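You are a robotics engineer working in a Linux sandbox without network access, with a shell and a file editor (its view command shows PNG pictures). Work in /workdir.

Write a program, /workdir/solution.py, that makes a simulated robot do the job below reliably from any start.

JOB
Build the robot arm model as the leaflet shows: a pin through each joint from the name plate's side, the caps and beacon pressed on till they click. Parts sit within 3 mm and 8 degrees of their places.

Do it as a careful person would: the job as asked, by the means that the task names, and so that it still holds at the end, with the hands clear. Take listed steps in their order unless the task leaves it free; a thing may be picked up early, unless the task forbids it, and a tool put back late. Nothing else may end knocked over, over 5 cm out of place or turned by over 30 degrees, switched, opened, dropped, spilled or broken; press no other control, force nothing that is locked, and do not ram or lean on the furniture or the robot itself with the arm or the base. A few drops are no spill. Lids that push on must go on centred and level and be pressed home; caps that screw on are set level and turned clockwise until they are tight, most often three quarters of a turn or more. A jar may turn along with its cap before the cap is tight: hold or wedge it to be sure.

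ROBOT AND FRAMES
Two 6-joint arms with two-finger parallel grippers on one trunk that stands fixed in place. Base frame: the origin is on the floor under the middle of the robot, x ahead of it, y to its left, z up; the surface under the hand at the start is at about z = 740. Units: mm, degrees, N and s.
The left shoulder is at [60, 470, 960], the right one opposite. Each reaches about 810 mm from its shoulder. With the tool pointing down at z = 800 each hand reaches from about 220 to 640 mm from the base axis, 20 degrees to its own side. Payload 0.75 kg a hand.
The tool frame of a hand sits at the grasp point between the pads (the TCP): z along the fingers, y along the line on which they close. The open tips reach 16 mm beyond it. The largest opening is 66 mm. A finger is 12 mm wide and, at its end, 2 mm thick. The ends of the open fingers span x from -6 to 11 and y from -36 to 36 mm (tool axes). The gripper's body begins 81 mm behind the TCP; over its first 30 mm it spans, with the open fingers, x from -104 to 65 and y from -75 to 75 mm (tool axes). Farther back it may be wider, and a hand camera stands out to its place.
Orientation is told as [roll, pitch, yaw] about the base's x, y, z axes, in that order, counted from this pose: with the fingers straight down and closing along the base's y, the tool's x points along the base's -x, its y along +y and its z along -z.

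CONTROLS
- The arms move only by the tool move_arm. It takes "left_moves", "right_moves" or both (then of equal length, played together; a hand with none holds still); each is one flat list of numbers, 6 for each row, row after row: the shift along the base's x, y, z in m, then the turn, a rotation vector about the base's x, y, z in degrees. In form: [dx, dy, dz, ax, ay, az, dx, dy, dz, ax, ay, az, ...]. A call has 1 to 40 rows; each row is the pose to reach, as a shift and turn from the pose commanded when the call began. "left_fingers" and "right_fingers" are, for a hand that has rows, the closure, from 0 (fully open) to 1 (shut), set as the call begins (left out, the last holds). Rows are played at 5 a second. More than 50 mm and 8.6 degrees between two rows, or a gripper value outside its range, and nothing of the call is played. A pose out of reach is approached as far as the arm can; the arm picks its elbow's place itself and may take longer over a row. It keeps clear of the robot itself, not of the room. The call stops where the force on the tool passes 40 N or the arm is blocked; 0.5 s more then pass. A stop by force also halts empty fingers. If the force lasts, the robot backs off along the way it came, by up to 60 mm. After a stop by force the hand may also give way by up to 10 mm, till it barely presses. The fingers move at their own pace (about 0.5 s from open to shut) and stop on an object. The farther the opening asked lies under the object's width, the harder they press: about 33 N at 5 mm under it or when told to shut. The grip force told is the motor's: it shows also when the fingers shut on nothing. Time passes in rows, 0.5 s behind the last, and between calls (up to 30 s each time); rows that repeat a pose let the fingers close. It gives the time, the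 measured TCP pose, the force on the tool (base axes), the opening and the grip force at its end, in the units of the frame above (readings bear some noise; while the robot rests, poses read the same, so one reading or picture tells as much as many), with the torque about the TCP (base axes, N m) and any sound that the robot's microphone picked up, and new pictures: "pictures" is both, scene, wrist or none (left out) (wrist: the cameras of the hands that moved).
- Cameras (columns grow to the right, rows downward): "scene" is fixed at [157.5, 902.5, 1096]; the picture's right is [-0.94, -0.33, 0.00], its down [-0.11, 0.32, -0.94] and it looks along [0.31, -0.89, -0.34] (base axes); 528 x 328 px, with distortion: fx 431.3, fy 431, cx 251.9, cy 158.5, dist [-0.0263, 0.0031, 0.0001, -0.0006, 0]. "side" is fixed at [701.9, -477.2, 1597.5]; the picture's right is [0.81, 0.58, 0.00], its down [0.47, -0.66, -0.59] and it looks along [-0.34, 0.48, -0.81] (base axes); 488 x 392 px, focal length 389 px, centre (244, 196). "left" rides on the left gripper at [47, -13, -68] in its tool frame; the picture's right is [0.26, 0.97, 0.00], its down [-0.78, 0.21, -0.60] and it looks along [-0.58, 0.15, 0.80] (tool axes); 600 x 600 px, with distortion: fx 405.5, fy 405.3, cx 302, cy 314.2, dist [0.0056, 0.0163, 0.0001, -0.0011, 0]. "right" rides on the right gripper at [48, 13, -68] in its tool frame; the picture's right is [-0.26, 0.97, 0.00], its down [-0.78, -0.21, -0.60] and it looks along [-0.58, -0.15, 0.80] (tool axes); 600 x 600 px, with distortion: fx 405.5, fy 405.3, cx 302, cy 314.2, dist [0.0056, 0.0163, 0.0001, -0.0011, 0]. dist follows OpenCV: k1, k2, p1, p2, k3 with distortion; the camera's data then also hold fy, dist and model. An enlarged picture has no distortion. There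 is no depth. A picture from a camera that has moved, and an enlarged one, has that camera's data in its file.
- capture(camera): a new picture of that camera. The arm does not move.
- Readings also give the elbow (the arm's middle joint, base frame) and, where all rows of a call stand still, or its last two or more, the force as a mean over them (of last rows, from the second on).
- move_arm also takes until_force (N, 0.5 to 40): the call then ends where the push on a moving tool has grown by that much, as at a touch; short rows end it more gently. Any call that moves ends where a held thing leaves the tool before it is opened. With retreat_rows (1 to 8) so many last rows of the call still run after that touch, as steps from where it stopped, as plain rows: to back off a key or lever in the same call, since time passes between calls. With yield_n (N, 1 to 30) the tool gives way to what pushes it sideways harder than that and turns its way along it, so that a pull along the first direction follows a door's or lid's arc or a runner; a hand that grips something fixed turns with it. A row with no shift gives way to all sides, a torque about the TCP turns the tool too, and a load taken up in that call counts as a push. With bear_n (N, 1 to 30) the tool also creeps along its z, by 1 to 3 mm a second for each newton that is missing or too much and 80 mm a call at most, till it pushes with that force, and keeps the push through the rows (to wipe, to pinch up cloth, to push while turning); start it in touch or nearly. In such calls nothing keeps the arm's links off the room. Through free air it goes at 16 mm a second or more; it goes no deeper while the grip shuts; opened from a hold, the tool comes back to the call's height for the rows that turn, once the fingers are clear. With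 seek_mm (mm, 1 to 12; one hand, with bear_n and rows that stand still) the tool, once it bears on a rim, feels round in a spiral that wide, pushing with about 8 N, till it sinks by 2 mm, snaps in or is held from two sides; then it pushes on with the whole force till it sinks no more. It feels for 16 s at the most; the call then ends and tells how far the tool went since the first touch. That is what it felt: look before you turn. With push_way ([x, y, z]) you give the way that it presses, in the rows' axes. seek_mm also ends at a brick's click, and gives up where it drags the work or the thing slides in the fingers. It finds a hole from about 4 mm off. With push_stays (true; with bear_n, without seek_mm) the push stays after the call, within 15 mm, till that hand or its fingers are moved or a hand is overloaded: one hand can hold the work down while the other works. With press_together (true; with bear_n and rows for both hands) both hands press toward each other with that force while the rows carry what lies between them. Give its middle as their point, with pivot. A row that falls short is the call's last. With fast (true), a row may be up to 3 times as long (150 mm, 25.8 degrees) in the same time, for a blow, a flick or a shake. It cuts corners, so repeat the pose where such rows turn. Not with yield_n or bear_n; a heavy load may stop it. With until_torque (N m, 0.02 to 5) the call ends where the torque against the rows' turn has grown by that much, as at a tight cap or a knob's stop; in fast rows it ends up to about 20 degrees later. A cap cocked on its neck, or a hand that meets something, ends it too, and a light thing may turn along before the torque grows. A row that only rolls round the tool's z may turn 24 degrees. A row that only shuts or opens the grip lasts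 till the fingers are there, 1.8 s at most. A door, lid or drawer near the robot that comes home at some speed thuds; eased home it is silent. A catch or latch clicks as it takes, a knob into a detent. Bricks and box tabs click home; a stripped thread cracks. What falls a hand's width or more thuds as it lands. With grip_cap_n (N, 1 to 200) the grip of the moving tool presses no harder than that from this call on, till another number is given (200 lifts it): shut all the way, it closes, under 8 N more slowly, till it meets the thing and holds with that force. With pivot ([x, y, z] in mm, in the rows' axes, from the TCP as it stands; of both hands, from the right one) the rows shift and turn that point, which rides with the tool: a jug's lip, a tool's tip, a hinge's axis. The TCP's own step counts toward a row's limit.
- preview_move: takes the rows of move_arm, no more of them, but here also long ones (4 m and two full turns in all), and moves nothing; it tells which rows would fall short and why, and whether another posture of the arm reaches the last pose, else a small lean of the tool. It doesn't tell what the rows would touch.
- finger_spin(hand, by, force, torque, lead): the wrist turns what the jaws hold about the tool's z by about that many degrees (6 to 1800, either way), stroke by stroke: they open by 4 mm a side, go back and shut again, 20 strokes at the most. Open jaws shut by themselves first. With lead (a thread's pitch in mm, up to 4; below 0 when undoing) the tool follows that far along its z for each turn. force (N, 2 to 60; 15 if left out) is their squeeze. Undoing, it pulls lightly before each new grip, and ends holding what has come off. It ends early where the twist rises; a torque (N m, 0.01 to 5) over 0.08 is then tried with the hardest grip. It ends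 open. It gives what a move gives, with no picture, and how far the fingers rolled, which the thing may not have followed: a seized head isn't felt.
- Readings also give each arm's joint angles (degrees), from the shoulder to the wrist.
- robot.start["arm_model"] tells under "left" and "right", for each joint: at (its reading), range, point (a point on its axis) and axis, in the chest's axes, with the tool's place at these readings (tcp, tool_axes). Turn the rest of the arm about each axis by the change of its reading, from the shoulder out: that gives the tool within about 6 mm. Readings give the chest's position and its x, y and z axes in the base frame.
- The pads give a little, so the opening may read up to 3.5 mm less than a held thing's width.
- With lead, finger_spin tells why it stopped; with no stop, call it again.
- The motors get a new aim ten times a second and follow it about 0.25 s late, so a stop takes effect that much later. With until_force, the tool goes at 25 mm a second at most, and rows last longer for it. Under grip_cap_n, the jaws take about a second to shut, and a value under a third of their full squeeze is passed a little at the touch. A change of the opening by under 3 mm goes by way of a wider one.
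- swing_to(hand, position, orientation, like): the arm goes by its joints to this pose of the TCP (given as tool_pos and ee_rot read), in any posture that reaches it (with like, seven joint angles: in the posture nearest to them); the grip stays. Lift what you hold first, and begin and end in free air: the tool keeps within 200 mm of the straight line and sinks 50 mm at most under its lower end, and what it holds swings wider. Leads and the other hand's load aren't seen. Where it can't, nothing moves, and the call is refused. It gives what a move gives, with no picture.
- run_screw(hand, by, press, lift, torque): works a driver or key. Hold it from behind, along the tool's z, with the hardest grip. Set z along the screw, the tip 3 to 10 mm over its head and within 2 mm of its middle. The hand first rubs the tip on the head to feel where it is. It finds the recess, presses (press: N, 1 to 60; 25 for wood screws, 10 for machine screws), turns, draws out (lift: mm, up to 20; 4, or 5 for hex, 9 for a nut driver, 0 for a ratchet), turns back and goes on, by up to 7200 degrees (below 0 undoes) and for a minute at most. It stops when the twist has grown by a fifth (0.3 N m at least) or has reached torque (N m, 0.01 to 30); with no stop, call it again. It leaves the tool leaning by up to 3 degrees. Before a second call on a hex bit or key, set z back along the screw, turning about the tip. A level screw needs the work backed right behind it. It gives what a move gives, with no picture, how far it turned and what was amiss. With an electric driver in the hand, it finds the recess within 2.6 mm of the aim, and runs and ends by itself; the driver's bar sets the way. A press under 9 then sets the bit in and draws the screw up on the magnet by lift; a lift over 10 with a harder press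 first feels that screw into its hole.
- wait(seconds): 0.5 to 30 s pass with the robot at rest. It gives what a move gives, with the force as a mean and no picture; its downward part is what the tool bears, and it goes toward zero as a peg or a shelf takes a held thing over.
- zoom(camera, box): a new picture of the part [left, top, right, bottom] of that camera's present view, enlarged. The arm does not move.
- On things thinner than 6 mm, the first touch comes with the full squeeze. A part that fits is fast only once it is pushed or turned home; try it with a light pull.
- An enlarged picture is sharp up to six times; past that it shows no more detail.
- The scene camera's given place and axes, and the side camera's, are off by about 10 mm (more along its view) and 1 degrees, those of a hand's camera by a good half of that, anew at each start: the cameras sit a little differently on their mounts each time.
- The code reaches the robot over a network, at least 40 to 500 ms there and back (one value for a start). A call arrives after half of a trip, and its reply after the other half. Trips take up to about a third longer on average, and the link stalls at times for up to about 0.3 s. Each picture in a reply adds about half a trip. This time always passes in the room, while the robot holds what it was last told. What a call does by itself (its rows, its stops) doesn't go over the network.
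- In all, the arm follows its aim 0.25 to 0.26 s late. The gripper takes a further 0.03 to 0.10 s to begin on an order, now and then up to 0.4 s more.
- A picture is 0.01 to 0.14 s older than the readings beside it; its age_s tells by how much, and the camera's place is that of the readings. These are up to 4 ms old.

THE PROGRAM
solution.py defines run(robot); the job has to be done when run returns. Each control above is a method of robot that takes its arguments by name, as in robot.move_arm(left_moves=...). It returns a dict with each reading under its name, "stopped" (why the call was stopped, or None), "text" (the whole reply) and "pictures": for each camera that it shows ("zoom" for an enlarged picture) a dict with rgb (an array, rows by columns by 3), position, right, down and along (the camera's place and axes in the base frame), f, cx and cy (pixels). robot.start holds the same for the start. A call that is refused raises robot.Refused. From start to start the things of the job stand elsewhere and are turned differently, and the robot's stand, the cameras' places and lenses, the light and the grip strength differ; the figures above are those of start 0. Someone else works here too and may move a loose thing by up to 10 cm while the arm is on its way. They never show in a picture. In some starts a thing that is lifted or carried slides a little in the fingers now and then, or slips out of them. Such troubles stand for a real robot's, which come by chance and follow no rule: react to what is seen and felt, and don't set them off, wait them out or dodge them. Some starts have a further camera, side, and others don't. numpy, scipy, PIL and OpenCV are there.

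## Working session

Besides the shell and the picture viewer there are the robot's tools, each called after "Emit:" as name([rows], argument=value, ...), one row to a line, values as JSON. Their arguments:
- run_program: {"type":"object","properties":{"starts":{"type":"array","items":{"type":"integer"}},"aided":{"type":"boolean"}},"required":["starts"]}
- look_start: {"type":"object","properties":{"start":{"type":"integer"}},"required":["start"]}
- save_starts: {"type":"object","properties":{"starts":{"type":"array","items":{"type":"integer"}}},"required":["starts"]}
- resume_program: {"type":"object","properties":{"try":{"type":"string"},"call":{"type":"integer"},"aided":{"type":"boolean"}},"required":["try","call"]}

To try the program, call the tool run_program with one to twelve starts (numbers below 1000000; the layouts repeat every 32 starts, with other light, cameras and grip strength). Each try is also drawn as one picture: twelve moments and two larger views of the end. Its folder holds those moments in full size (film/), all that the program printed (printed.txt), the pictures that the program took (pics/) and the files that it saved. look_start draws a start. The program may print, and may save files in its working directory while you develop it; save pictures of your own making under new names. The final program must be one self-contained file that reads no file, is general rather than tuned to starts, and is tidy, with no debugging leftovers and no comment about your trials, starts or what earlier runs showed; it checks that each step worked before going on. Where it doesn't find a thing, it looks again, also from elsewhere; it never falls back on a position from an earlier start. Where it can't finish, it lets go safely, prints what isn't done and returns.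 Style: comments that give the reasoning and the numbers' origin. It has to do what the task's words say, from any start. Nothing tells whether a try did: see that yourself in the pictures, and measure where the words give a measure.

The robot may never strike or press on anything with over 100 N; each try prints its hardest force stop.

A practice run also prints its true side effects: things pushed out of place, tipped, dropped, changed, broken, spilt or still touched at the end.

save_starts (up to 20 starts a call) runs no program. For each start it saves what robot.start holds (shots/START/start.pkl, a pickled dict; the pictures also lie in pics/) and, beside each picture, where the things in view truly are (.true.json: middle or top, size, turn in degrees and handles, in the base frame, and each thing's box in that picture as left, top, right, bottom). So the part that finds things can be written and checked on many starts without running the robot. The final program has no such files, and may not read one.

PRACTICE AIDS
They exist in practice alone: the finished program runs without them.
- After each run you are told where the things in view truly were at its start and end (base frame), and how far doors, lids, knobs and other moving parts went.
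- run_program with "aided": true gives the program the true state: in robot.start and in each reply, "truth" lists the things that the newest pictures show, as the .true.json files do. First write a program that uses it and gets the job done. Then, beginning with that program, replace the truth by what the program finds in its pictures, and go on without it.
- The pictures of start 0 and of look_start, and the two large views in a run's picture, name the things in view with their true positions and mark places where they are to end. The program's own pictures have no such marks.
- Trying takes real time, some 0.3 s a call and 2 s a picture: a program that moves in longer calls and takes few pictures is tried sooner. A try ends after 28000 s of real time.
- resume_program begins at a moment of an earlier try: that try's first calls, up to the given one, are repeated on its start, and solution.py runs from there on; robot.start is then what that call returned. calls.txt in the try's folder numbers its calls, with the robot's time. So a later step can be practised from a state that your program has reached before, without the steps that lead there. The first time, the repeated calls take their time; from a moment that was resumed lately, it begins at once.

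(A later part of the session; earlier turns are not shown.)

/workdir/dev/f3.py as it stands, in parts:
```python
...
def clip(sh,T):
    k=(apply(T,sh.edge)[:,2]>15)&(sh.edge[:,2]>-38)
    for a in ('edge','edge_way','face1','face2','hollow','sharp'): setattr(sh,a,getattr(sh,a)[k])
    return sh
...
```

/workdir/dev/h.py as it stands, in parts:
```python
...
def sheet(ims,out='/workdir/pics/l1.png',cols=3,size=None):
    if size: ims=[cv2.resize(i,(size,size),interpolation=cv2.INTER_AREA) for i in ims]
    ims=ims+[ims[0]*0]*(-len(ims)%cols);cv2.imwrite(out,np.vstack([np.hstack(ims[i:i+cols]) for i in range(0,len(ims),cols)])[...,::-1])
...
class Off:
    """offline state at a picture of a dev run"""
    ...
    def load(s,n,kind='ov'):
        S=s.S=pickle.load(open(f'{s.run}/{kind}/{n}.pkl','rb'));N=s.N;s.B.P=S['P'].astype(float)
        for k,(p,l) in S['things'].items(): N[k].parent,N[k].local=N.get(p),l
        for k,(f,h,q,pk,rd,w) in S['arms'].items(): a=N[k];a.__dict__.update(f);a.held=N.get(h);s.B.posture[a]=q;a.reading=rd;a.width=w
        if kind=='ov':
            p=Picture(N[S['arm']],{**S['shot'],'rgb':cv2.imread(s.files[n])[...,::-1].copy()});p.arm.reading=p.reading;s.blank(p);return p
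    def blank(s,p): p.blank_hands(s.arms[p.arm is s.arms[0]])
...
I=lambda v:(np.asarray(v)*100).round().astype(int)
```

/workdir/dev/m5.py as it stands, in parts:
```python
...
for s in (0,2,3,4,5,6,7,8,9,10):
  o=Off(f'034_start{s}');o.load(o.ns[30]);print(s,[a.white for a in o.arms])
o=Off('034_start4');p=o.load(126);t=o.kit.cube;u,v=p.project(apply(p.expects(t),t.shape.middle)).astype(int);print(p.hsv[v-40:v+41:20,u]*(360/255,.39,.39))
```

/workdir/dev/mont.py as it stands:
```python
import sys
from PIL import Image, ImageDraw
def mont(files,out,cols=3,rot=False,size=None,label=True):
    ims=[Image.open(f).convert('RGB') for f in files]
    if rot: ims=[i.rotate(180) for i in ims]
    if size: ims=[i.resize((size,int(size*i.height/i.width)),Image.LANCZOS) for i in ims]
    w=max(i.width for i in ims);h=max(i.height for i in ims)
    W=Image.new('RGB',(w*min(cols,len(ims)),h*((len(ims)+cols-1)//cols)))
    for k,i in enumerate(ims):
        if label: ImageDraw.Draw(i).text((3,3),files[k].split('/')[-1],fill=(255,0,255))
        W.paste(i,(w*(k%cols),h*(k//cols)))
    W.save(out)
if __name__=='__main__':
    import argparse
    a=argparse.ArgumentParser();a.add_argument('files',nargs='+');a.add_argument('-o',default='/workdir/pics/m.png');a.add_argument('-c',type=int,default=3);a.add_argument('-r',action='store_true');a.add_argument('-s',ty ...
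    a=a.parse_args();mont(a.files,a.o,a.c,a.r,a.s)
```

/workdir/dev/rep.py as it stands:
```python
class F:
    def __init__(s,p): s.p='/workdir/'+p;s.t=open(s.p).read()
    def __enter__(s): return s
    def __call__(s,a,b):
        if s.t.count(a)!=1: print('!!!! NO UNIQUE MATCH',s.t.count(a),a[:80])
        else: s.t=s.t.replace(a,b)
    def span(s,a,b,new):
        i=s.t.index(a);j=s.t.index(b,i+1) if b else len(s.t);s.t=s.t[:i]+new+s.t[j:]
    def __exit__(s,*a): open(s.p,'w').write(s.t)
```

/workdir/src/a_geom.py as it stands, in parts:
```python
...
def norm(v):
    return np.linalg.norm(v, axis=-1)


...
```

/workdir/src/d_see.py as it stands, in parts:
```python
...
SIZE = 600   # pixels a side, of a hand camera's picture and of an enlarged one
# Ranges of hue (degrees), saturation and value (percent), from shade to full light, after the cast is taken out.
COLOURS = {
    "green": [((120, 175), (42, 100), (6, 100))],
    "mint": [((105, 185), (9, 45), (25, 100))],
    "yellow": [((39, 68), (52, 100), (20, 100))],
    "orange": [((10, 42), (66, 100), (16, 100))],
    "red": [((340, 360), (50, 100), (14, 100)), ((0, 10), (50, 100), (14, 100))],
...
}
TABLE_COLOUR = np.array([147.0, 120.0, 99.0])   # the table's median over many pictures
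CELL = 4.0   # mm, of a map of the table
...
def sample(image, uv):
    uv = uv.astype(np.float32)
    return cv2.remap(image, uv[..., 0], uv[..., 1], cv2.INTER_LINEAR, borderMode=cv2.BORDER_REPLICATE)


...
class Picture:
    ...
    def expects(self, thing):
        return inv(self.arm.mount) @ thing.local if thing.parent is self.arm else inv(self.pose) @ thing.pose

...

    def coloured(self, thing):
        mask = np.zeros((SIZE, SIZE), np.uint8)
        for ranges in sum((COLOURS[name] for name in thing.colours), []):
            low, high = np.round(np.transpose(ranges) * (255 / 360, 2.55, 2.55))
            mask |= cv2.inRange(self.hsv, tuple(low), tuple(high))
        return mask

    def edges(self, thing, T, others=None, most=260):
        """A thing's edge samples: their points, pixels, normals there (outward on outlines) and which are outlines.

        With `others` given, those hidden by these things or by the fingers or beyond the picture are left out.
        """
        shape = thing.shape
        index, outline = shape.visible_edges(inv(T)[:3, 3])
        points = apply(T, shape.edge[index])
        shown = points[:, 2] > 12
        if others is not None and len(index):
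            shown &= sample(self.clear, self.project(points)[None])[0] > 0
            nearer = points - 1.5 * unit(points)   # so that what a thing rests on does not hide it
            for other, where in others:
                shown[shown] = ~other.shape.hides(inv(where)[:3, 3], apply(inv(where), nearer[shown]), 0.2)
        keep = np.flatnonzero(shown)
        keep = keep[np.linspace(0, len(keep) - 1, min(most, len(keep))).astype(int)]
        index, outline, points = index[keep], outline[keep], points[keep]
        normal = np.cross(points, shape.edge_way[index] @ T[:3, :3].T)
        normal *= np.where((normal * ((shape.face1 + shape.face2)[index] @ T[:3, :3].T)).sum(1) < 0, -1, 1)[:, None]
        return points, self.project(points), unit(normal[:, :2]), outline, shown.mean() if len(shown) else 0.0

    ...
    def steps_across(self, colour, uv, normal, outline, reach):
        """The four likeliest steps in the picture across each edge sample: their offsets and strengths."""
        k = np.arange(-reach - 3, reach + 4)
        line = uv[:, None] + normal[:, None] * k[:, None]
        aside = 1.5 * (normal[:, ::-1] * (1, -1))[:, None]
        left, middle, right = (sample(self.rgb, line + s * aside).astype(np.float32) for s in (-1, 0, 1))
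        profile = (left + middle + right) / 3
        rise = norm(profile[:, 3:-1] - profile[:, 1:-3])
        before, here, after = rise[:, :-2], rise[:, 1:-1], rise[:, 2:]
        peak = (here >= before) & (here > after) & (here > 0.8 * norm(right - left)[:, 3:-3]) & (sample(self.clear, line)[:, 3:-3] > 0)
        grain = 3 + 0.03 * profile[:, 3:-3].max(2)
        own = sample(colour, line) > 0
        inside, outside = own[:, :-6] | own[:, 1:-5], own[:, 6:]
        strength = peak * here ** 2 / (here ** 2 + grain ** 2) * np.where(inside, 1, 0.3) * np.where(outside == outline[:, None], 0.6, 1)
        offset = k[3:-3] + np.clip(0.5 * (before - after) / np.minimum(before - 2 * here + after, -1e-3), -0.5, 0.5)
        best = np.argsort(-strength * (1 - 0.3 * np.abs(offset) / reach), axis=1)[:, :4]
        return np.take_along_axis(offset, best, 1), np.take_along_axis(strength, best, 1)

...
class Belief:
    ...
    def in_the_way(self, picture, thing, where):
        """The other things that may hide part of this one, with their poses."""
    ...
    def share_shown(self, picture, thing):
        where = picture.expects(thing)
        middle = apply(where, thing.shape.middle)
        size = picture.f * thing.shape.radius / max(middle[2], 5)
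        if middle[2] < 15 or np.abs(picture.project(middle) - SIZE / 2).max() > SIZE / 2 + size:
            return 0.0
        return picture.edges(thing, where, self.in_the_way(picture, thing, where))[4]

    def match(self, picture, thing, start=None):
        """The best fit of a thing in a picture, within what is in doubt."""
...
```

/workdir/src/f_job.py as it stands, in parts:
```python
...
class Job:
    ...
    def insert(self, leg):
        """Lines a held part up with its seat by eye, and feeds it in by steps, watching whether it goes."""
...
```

View /workdir/pics/m.png

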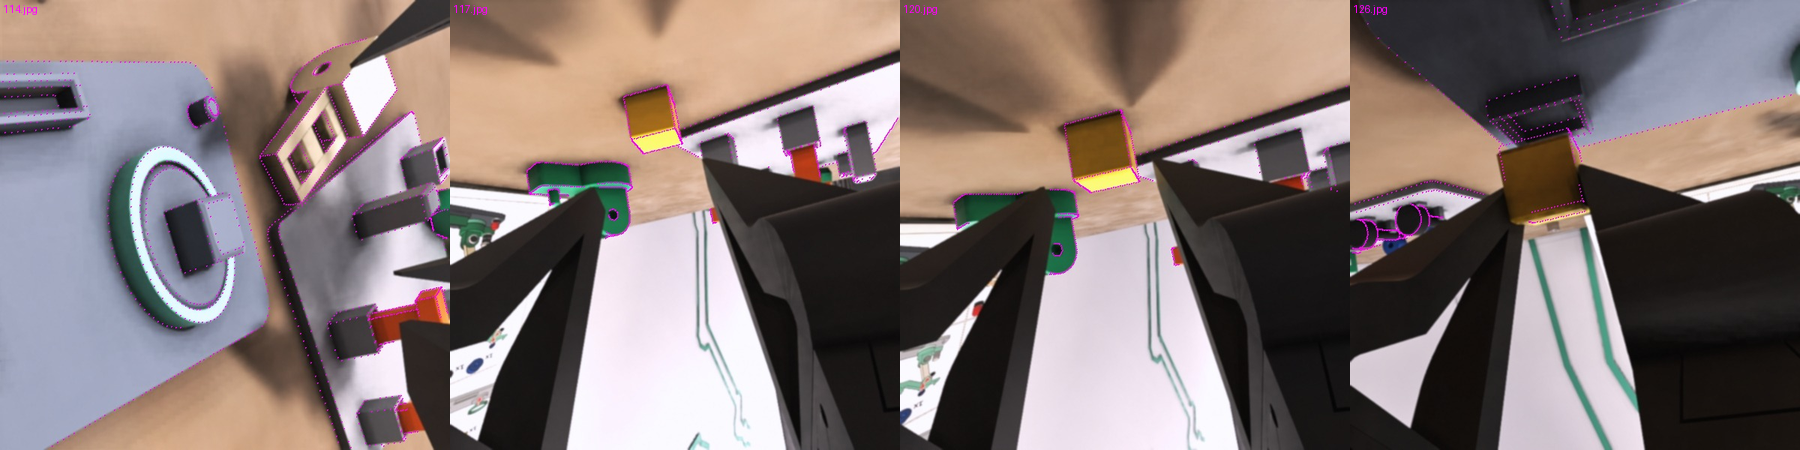

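```bash
cd /workdir; cat > dev/col.py <<'E'
from h import *
D=collections.defaultdict(list)
for s in (0,2,3,4,5,6,7,8,9,10):
  o=Off(f'034_start{s}');ns=[n for n in o.ns if 45<n<{4:125,10:320,5:250}.get(s,9999)]
  for n in ns[::max(1,len(ns)//45)]:
    p=o.load(n)
    for t in o.kit.things:
        if not t.known or t is o.kit.leaflet: continue
        T=p.expects(t)
        if norm(T[:3,3])>.7*p.f or o.B.share_shown(p,t)<.25: continue
        _,uv,nm,ol,_=p.edges(t,T,o.B.in_the_way(p,t,T),60)
        m=np.full((600,600),255,np.uint8);p.blank(m,t.shape.solids,T,0);m=cv2.dilate(m,np.ones((7,7)))
        q=(uv-5*nm)[ol];
        if not len(q): continue
        q=q[sample(m,q[None])[0]==0].round().astype(int).clip(0,599)
        D[t.colours].append(np.c_[p.hsv[q[:,1],q[:,0]]*(360/255,1/2.55,1/2.55),np.full(len(q),s),p.coloured(t)[q[:,1],q[:,0]]>0])
pickle.dump({k:np.vstack(v) for k,v in D.items()},open('col.pkl','wb'))
E
cat > dev/col2.py <<'E'
from h import *
D=pickle.load(open('col.pkl','rb'));ims=[]
for k,v in D.items():
    print(k,len(v),[int(100*v[v[:,3]==s,4].mean()) for s in np.unique(v[:,3])])
    im=np.zeros((210,370,3),np.uint8)+40
    for x in range(0,361,30): im[:,x]=70
    for y in range(0,201,40): im[y]=70
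    for h,s,val,_,ok in v: im[int(200-2*s),int(h)]=cv2.applyColorMap(np.uint8([[val*2.55]]),cv2.COLORMAP_JET)[0,0,::-1]
    for c in k:
        for (h0,h1),(s0,s1),_ in COLOURS[c]: cv2.rectangle(im,(h0,200-2*s1),(h1,200-2*s0),(255,255,255))
    cv2.putText(im,'+'.join(k),(250,15),0,.5,(255,255,255));ims.append(im)
sheet(ims,'/workdir/pics/m.png',4)
E
cd dev; time python col.py; python col2.py
```

```text
('slate',) 5602 [76, 75, 67, 87, 67, 72, 74, 88, 83, 78]
('mint',) 4130 [36, 54, 58, 65, 60, 43, 63, 70, 56, 47]
('green',) 11405 [80, 84, 89, 83, 85, 86, 90, 80, 85, 88]
('yellow',) 6261 [69, 76, 49, 38, 52, 88, 70, 91, 76, 84]
('black',) 8858 [95, 94, 96, 86, 94, 93, 95, 91, 96]
('black', 'steel') 6460 [91, 86, 68, 96, 88, 90, 90, 91]
('grey',) 3147 [74, 76, 100, 62, 78, 66, 80, 86, 86, 51]
('blue',) 9972 [65, 82, 99, 93, 94, 78, 88, 100, 89, 91]
('red', 'black') 1270 [93, 100, 99, 87, 63, 67, 82]
('cream',) 8069 [42, 26, 35, 33, 38, 51, 47, 61, 68, 64]
('orange',) 5002 [89, 56, 73, 26, 98, 81, 68, 64, 80, 92]
('steel',) 2056 [54, 57, 27, 79, 45, 30, 57]
real	0m32.852s
user	0m33.916s
sys	0m0.910s
```

View /workdir/pics/m.png

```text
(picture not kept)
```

```bash
cd /workdir; cat > dev/m6.py <<'E'
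"""replay scores of wanted things at the failed looks"""
from h import *
C=[('034_start4','cube',(117,120,126,127)),('034_start4','ring',(113,114)),('034_start0','upper arm',(179,198,224,269,295,321)),('034_start3','upper arm',(407,)),('034_start5','upper arm',(261,262,310)),('034_start6','upper arm',(187,)),('034_start7','upper arm',(213,232)),('034_start7','base',(61,))]
for r,name,ns in C:
    o=Off(r);t=o.N[name];print(r,name,end=': ')
    for n in ns:
        if n in o.ns: p=o.load(n);print(n,I(o.B.share_shown(p,t)),I(o.B.match(p,t).score),end='; ')
    print()
E
cd dev; python m6.py; cd ..; cat > /tmp/e.py <<'E'
import sys;sys.path.insert(0,'dev')
from rep import *
with F('src/d_see.py') as r:
    r.span('# Ranges of hue','TABLE_COLOUR','''# Ranges of hue (degrees), saturation and value (percent), sampled from pictures after the cast is taken out.  The first
# is all that a surface may look like in shade, glare and the table's glow; the others are what plainly marks it out.
COLOURS = {
    "green": [((60, 180), (15, 100), (4, 100)), ((120, 175), (42, 100), (6, 100))],
    "mint": [((90, 200), (5, 75), (10, 100)), ((105, 185), (9, 45), (25, 100))],
    "yellow": [((26, 68), (48, 100), (12, 100)), ((39, 68), (52, 100), (20, 100))],
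    "orange": [((5, 45), (47, 100), (10, 100)), ((10, 42), (66, 100), (16, 100))],
    "red": [((0, 18), (35, 100), (8, 100)), ((340, 360), (50, 100), (14, 100)), ((0, 10), (50, 100), (14, 100))],
    "blue": [((190, 250), (18, 100), (5, 100)), ((200, 240), (50, 100), (12, 100))],
    "cream": [((15, 80), (0, 50), (15, 100)), ((34, 80), (4, 45), (22, 100)), ((0, 360), (0, 26), (90, 100))],
    "slate": [((0, 360), (0, 25), (0, 85)), ((190, 250), (13, 50), (8, 90))],
    "grey": [((0, 360), (0, 15), (8, 100)), ((0, 360), (0, 8), (20, 93)), ((170, 320), (0, 15), (20, 97))],
    "steel": [((0, 360), (0, 42), (15, 100)), ((0, 360), (0, 16), (20, 100))],
    "paper": [((0, 360), (0, 25), (30, 100)), ((0, 360), (0, 17), (42, 100))],
    "black": [((0, 360), (0, 35), (0, 40)), ((0, 360), (0, 100), (0, 14)), ((0, 360), (0, 30), (0, 30))],
}
''')
    r.span('    def coloured(','    def edges(','''    def coloured(self, thing):
        """Per pixel: 255 where it plainly has the thing's colour, 96 where it may have."""
        mask = np.zeros((SIZE, SIZE), np.uint8)
        for name in thing.colours:
            for k, ranges in enumerate(COLOURS[name]):
                low, high = np.round(np.transpose(ranges) * (255 / 360, 2.55, 2.55))
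                mask |= cv2.inRange(self.hsv, tuple(low), tuple(high)) & (255 if k else 96)
        return mask

''')
    r('''        own = sample(colour, line) > 0
        inside, outside = own[:, :-6] | own[:, 1:-5], own[:, 6:]
        strength = peak * here ** 2 / (here ** 2 + grain ** 2) * np.where(inside, 1, 0.3) * np.where(outside == outline[:, None], 0.6, 1)
''','''        own = np.minimum(0.3 + sample(colour, line) / 200, 1)
        inside, outside = np.maximum(own[:, :-6], own[:, 1:-5]), own[:, 6:]
        strength = peak * here ** 2 / (here ** 2 + grain ** 2) * inside * np.where(outline[:, None], 1 - 0.4 * (outside == 1), 0.43 + 0.57 * outside)
''')
E
python /tmp/e.py; cd dev; echo; python m6.py; cd ..; python dev/mont.py -c 4 -s 420 -o pics/m.png runs/034_start0/ov/{180,225}.jpg runs/034_start3/ov/408.jpg runs/034_start5/ov/{263,264}.jpg runs/034_start6/ov/188.jpg runs/034_start7/ov/{214,62}.jpg
```

```text
034_start4 cube: 117 100 43; 120 100 34; 126 61 27; 127 64 32; 
034_start4 ring: 113 79 35; 114 75 36; 
034_start0 upper arm: 179 52 29; 198 76 28; 224 73 20; 269 76 25; 295 66 24; 321 75 25; 
034_start3 upper arm: 407 44 32; 
034_start5 upper arm: 261 81 33; 262 45 29; 310 95 2; 
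034_start6 upper arm: 187 75 25; 
034_start7 upper arm: 213 82 29; 232 81 27; 
034_start7 base: 61 41 2; 

034_start4 cube: 117 100 63; 120 100 61; 126 61 60; 127 64 65; 
034_start4 ring: 113 79 69; 114 75 69; 
034_start0 upper arm: 179 52 51; 198 76 69; 224 73 56; 269 76 64; 295 66 62; 321 75 66; 
034_start3 upper arm: 407 44 58; 
034_start5 upper arm: 261 81 64; 262 45 63; 310 95 4; 
034_start6 upper arm: 187 75 59; 
034_start7 upper arm: 213 82 74; 232 81 57; 
034_start7 base: 61 41 2; 
```

View /workdir/pics/m.png

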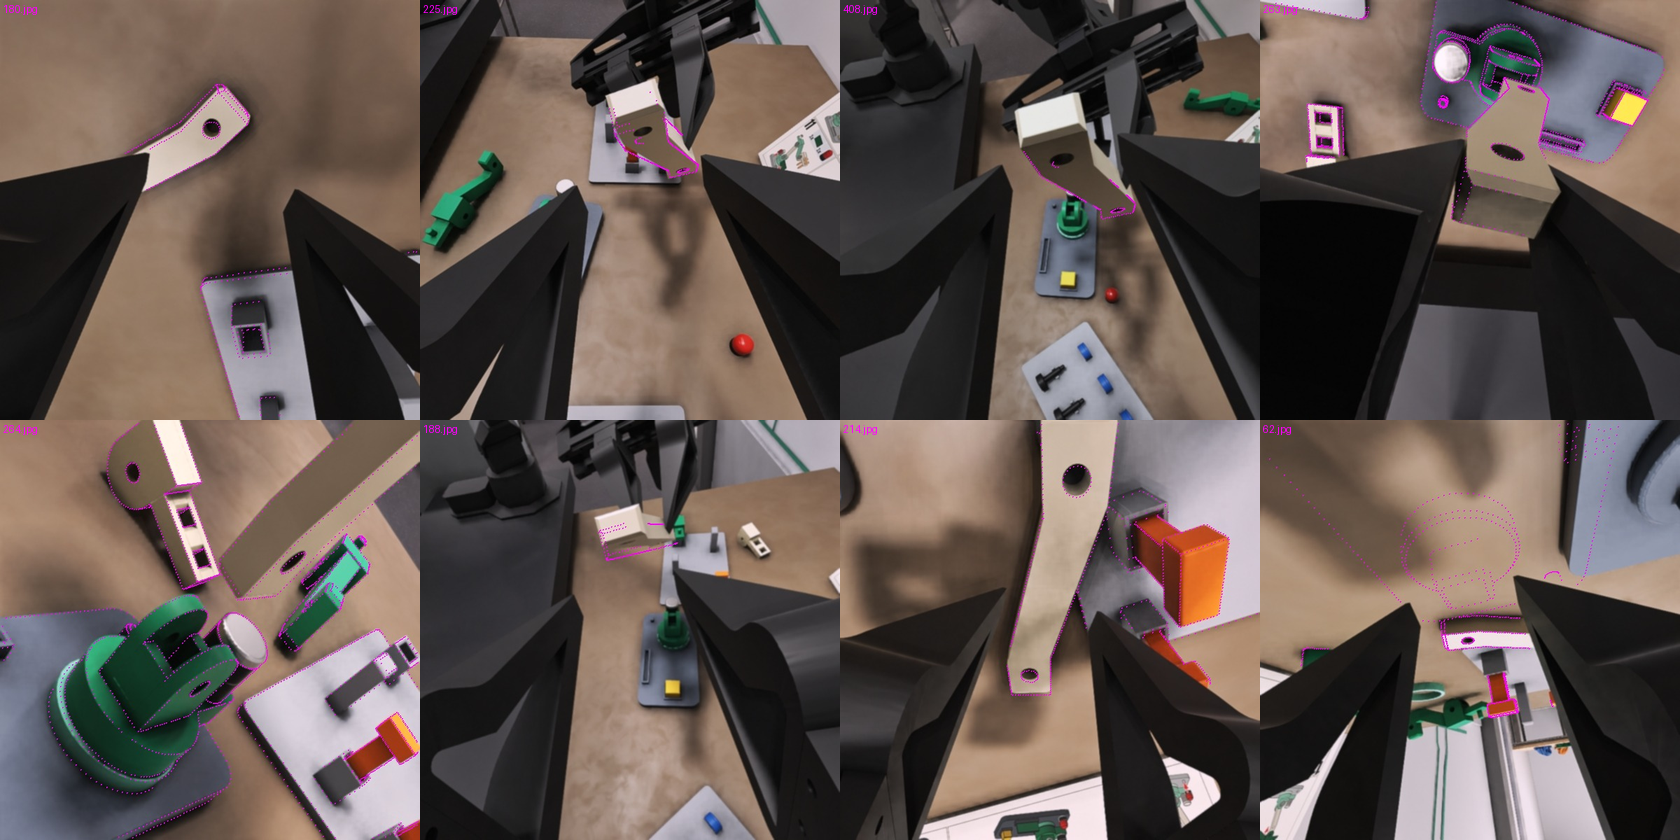

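```bash
cd /workdir && ls && wc -l src/*.py && cat dev/go dev/sm dev/lw
```

```text
dev
pics
runs
shots
solution.py
src
start0
   240 src/a_geom.py
   224 src/b_parts.py
   228 src/c_arm.py
   443 src/d_see.py
   485 src/e_plan.py
   540 src/f_job.py
  2160 total
#!/bin/bash
# go run n maxshake : build for resuming ; go - 0 maxshake : from scratch
cd /workdir
if [ "$1" = "-" ]; then R=None; else R="\"$(ls -d /workdir/runs/$1* | head -1)/ck/$2.pkl\""; fi
sed -i "s#^RESUME.*#RESUME = $R; MAXSHAKE = ${3:-0}#" dev/s1.py; head -1 dev/s1.py; python dev/build.py dev/wrap.py dev/s1.py
python dev/lint.py
#!/bin/bash
# sm run : one block of setbacks per start
for d in $(ls -dv /workdir/runs/$1*); do echo "== ${d##*/} $(grep CHECKPOINT $d/log.txt | tail -2 | head -1 | cut -c1-60) $(grep -c DONE $d/log.txt)"; grep -E "TROUBLE|UNSEAT|Error|STUCK| aside|Trouble:" $d/log.txt | sed -E 's/ [0-9]+s / /; s/TROUBLE (the )?//' | cut -c1-70 | head -${2:-14} | tr '\n' ';'; echo; done
#!/bin/bash
# lw run_start from to : log with only the wanted scores
cat /workdir/runs/$1/log.txt | awk -v a=${2:-0} -v b=${3:-99999} '($1+0>=a && $1+0<=b)' | grep -v CHECKP | sed -E 's/ [a-z]+:[0-9]+//g; s/ [0-9]+s / /; s/ look//' | tr -s ' ' | cut -c1-130 | tr '\n' '|'; echo
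```

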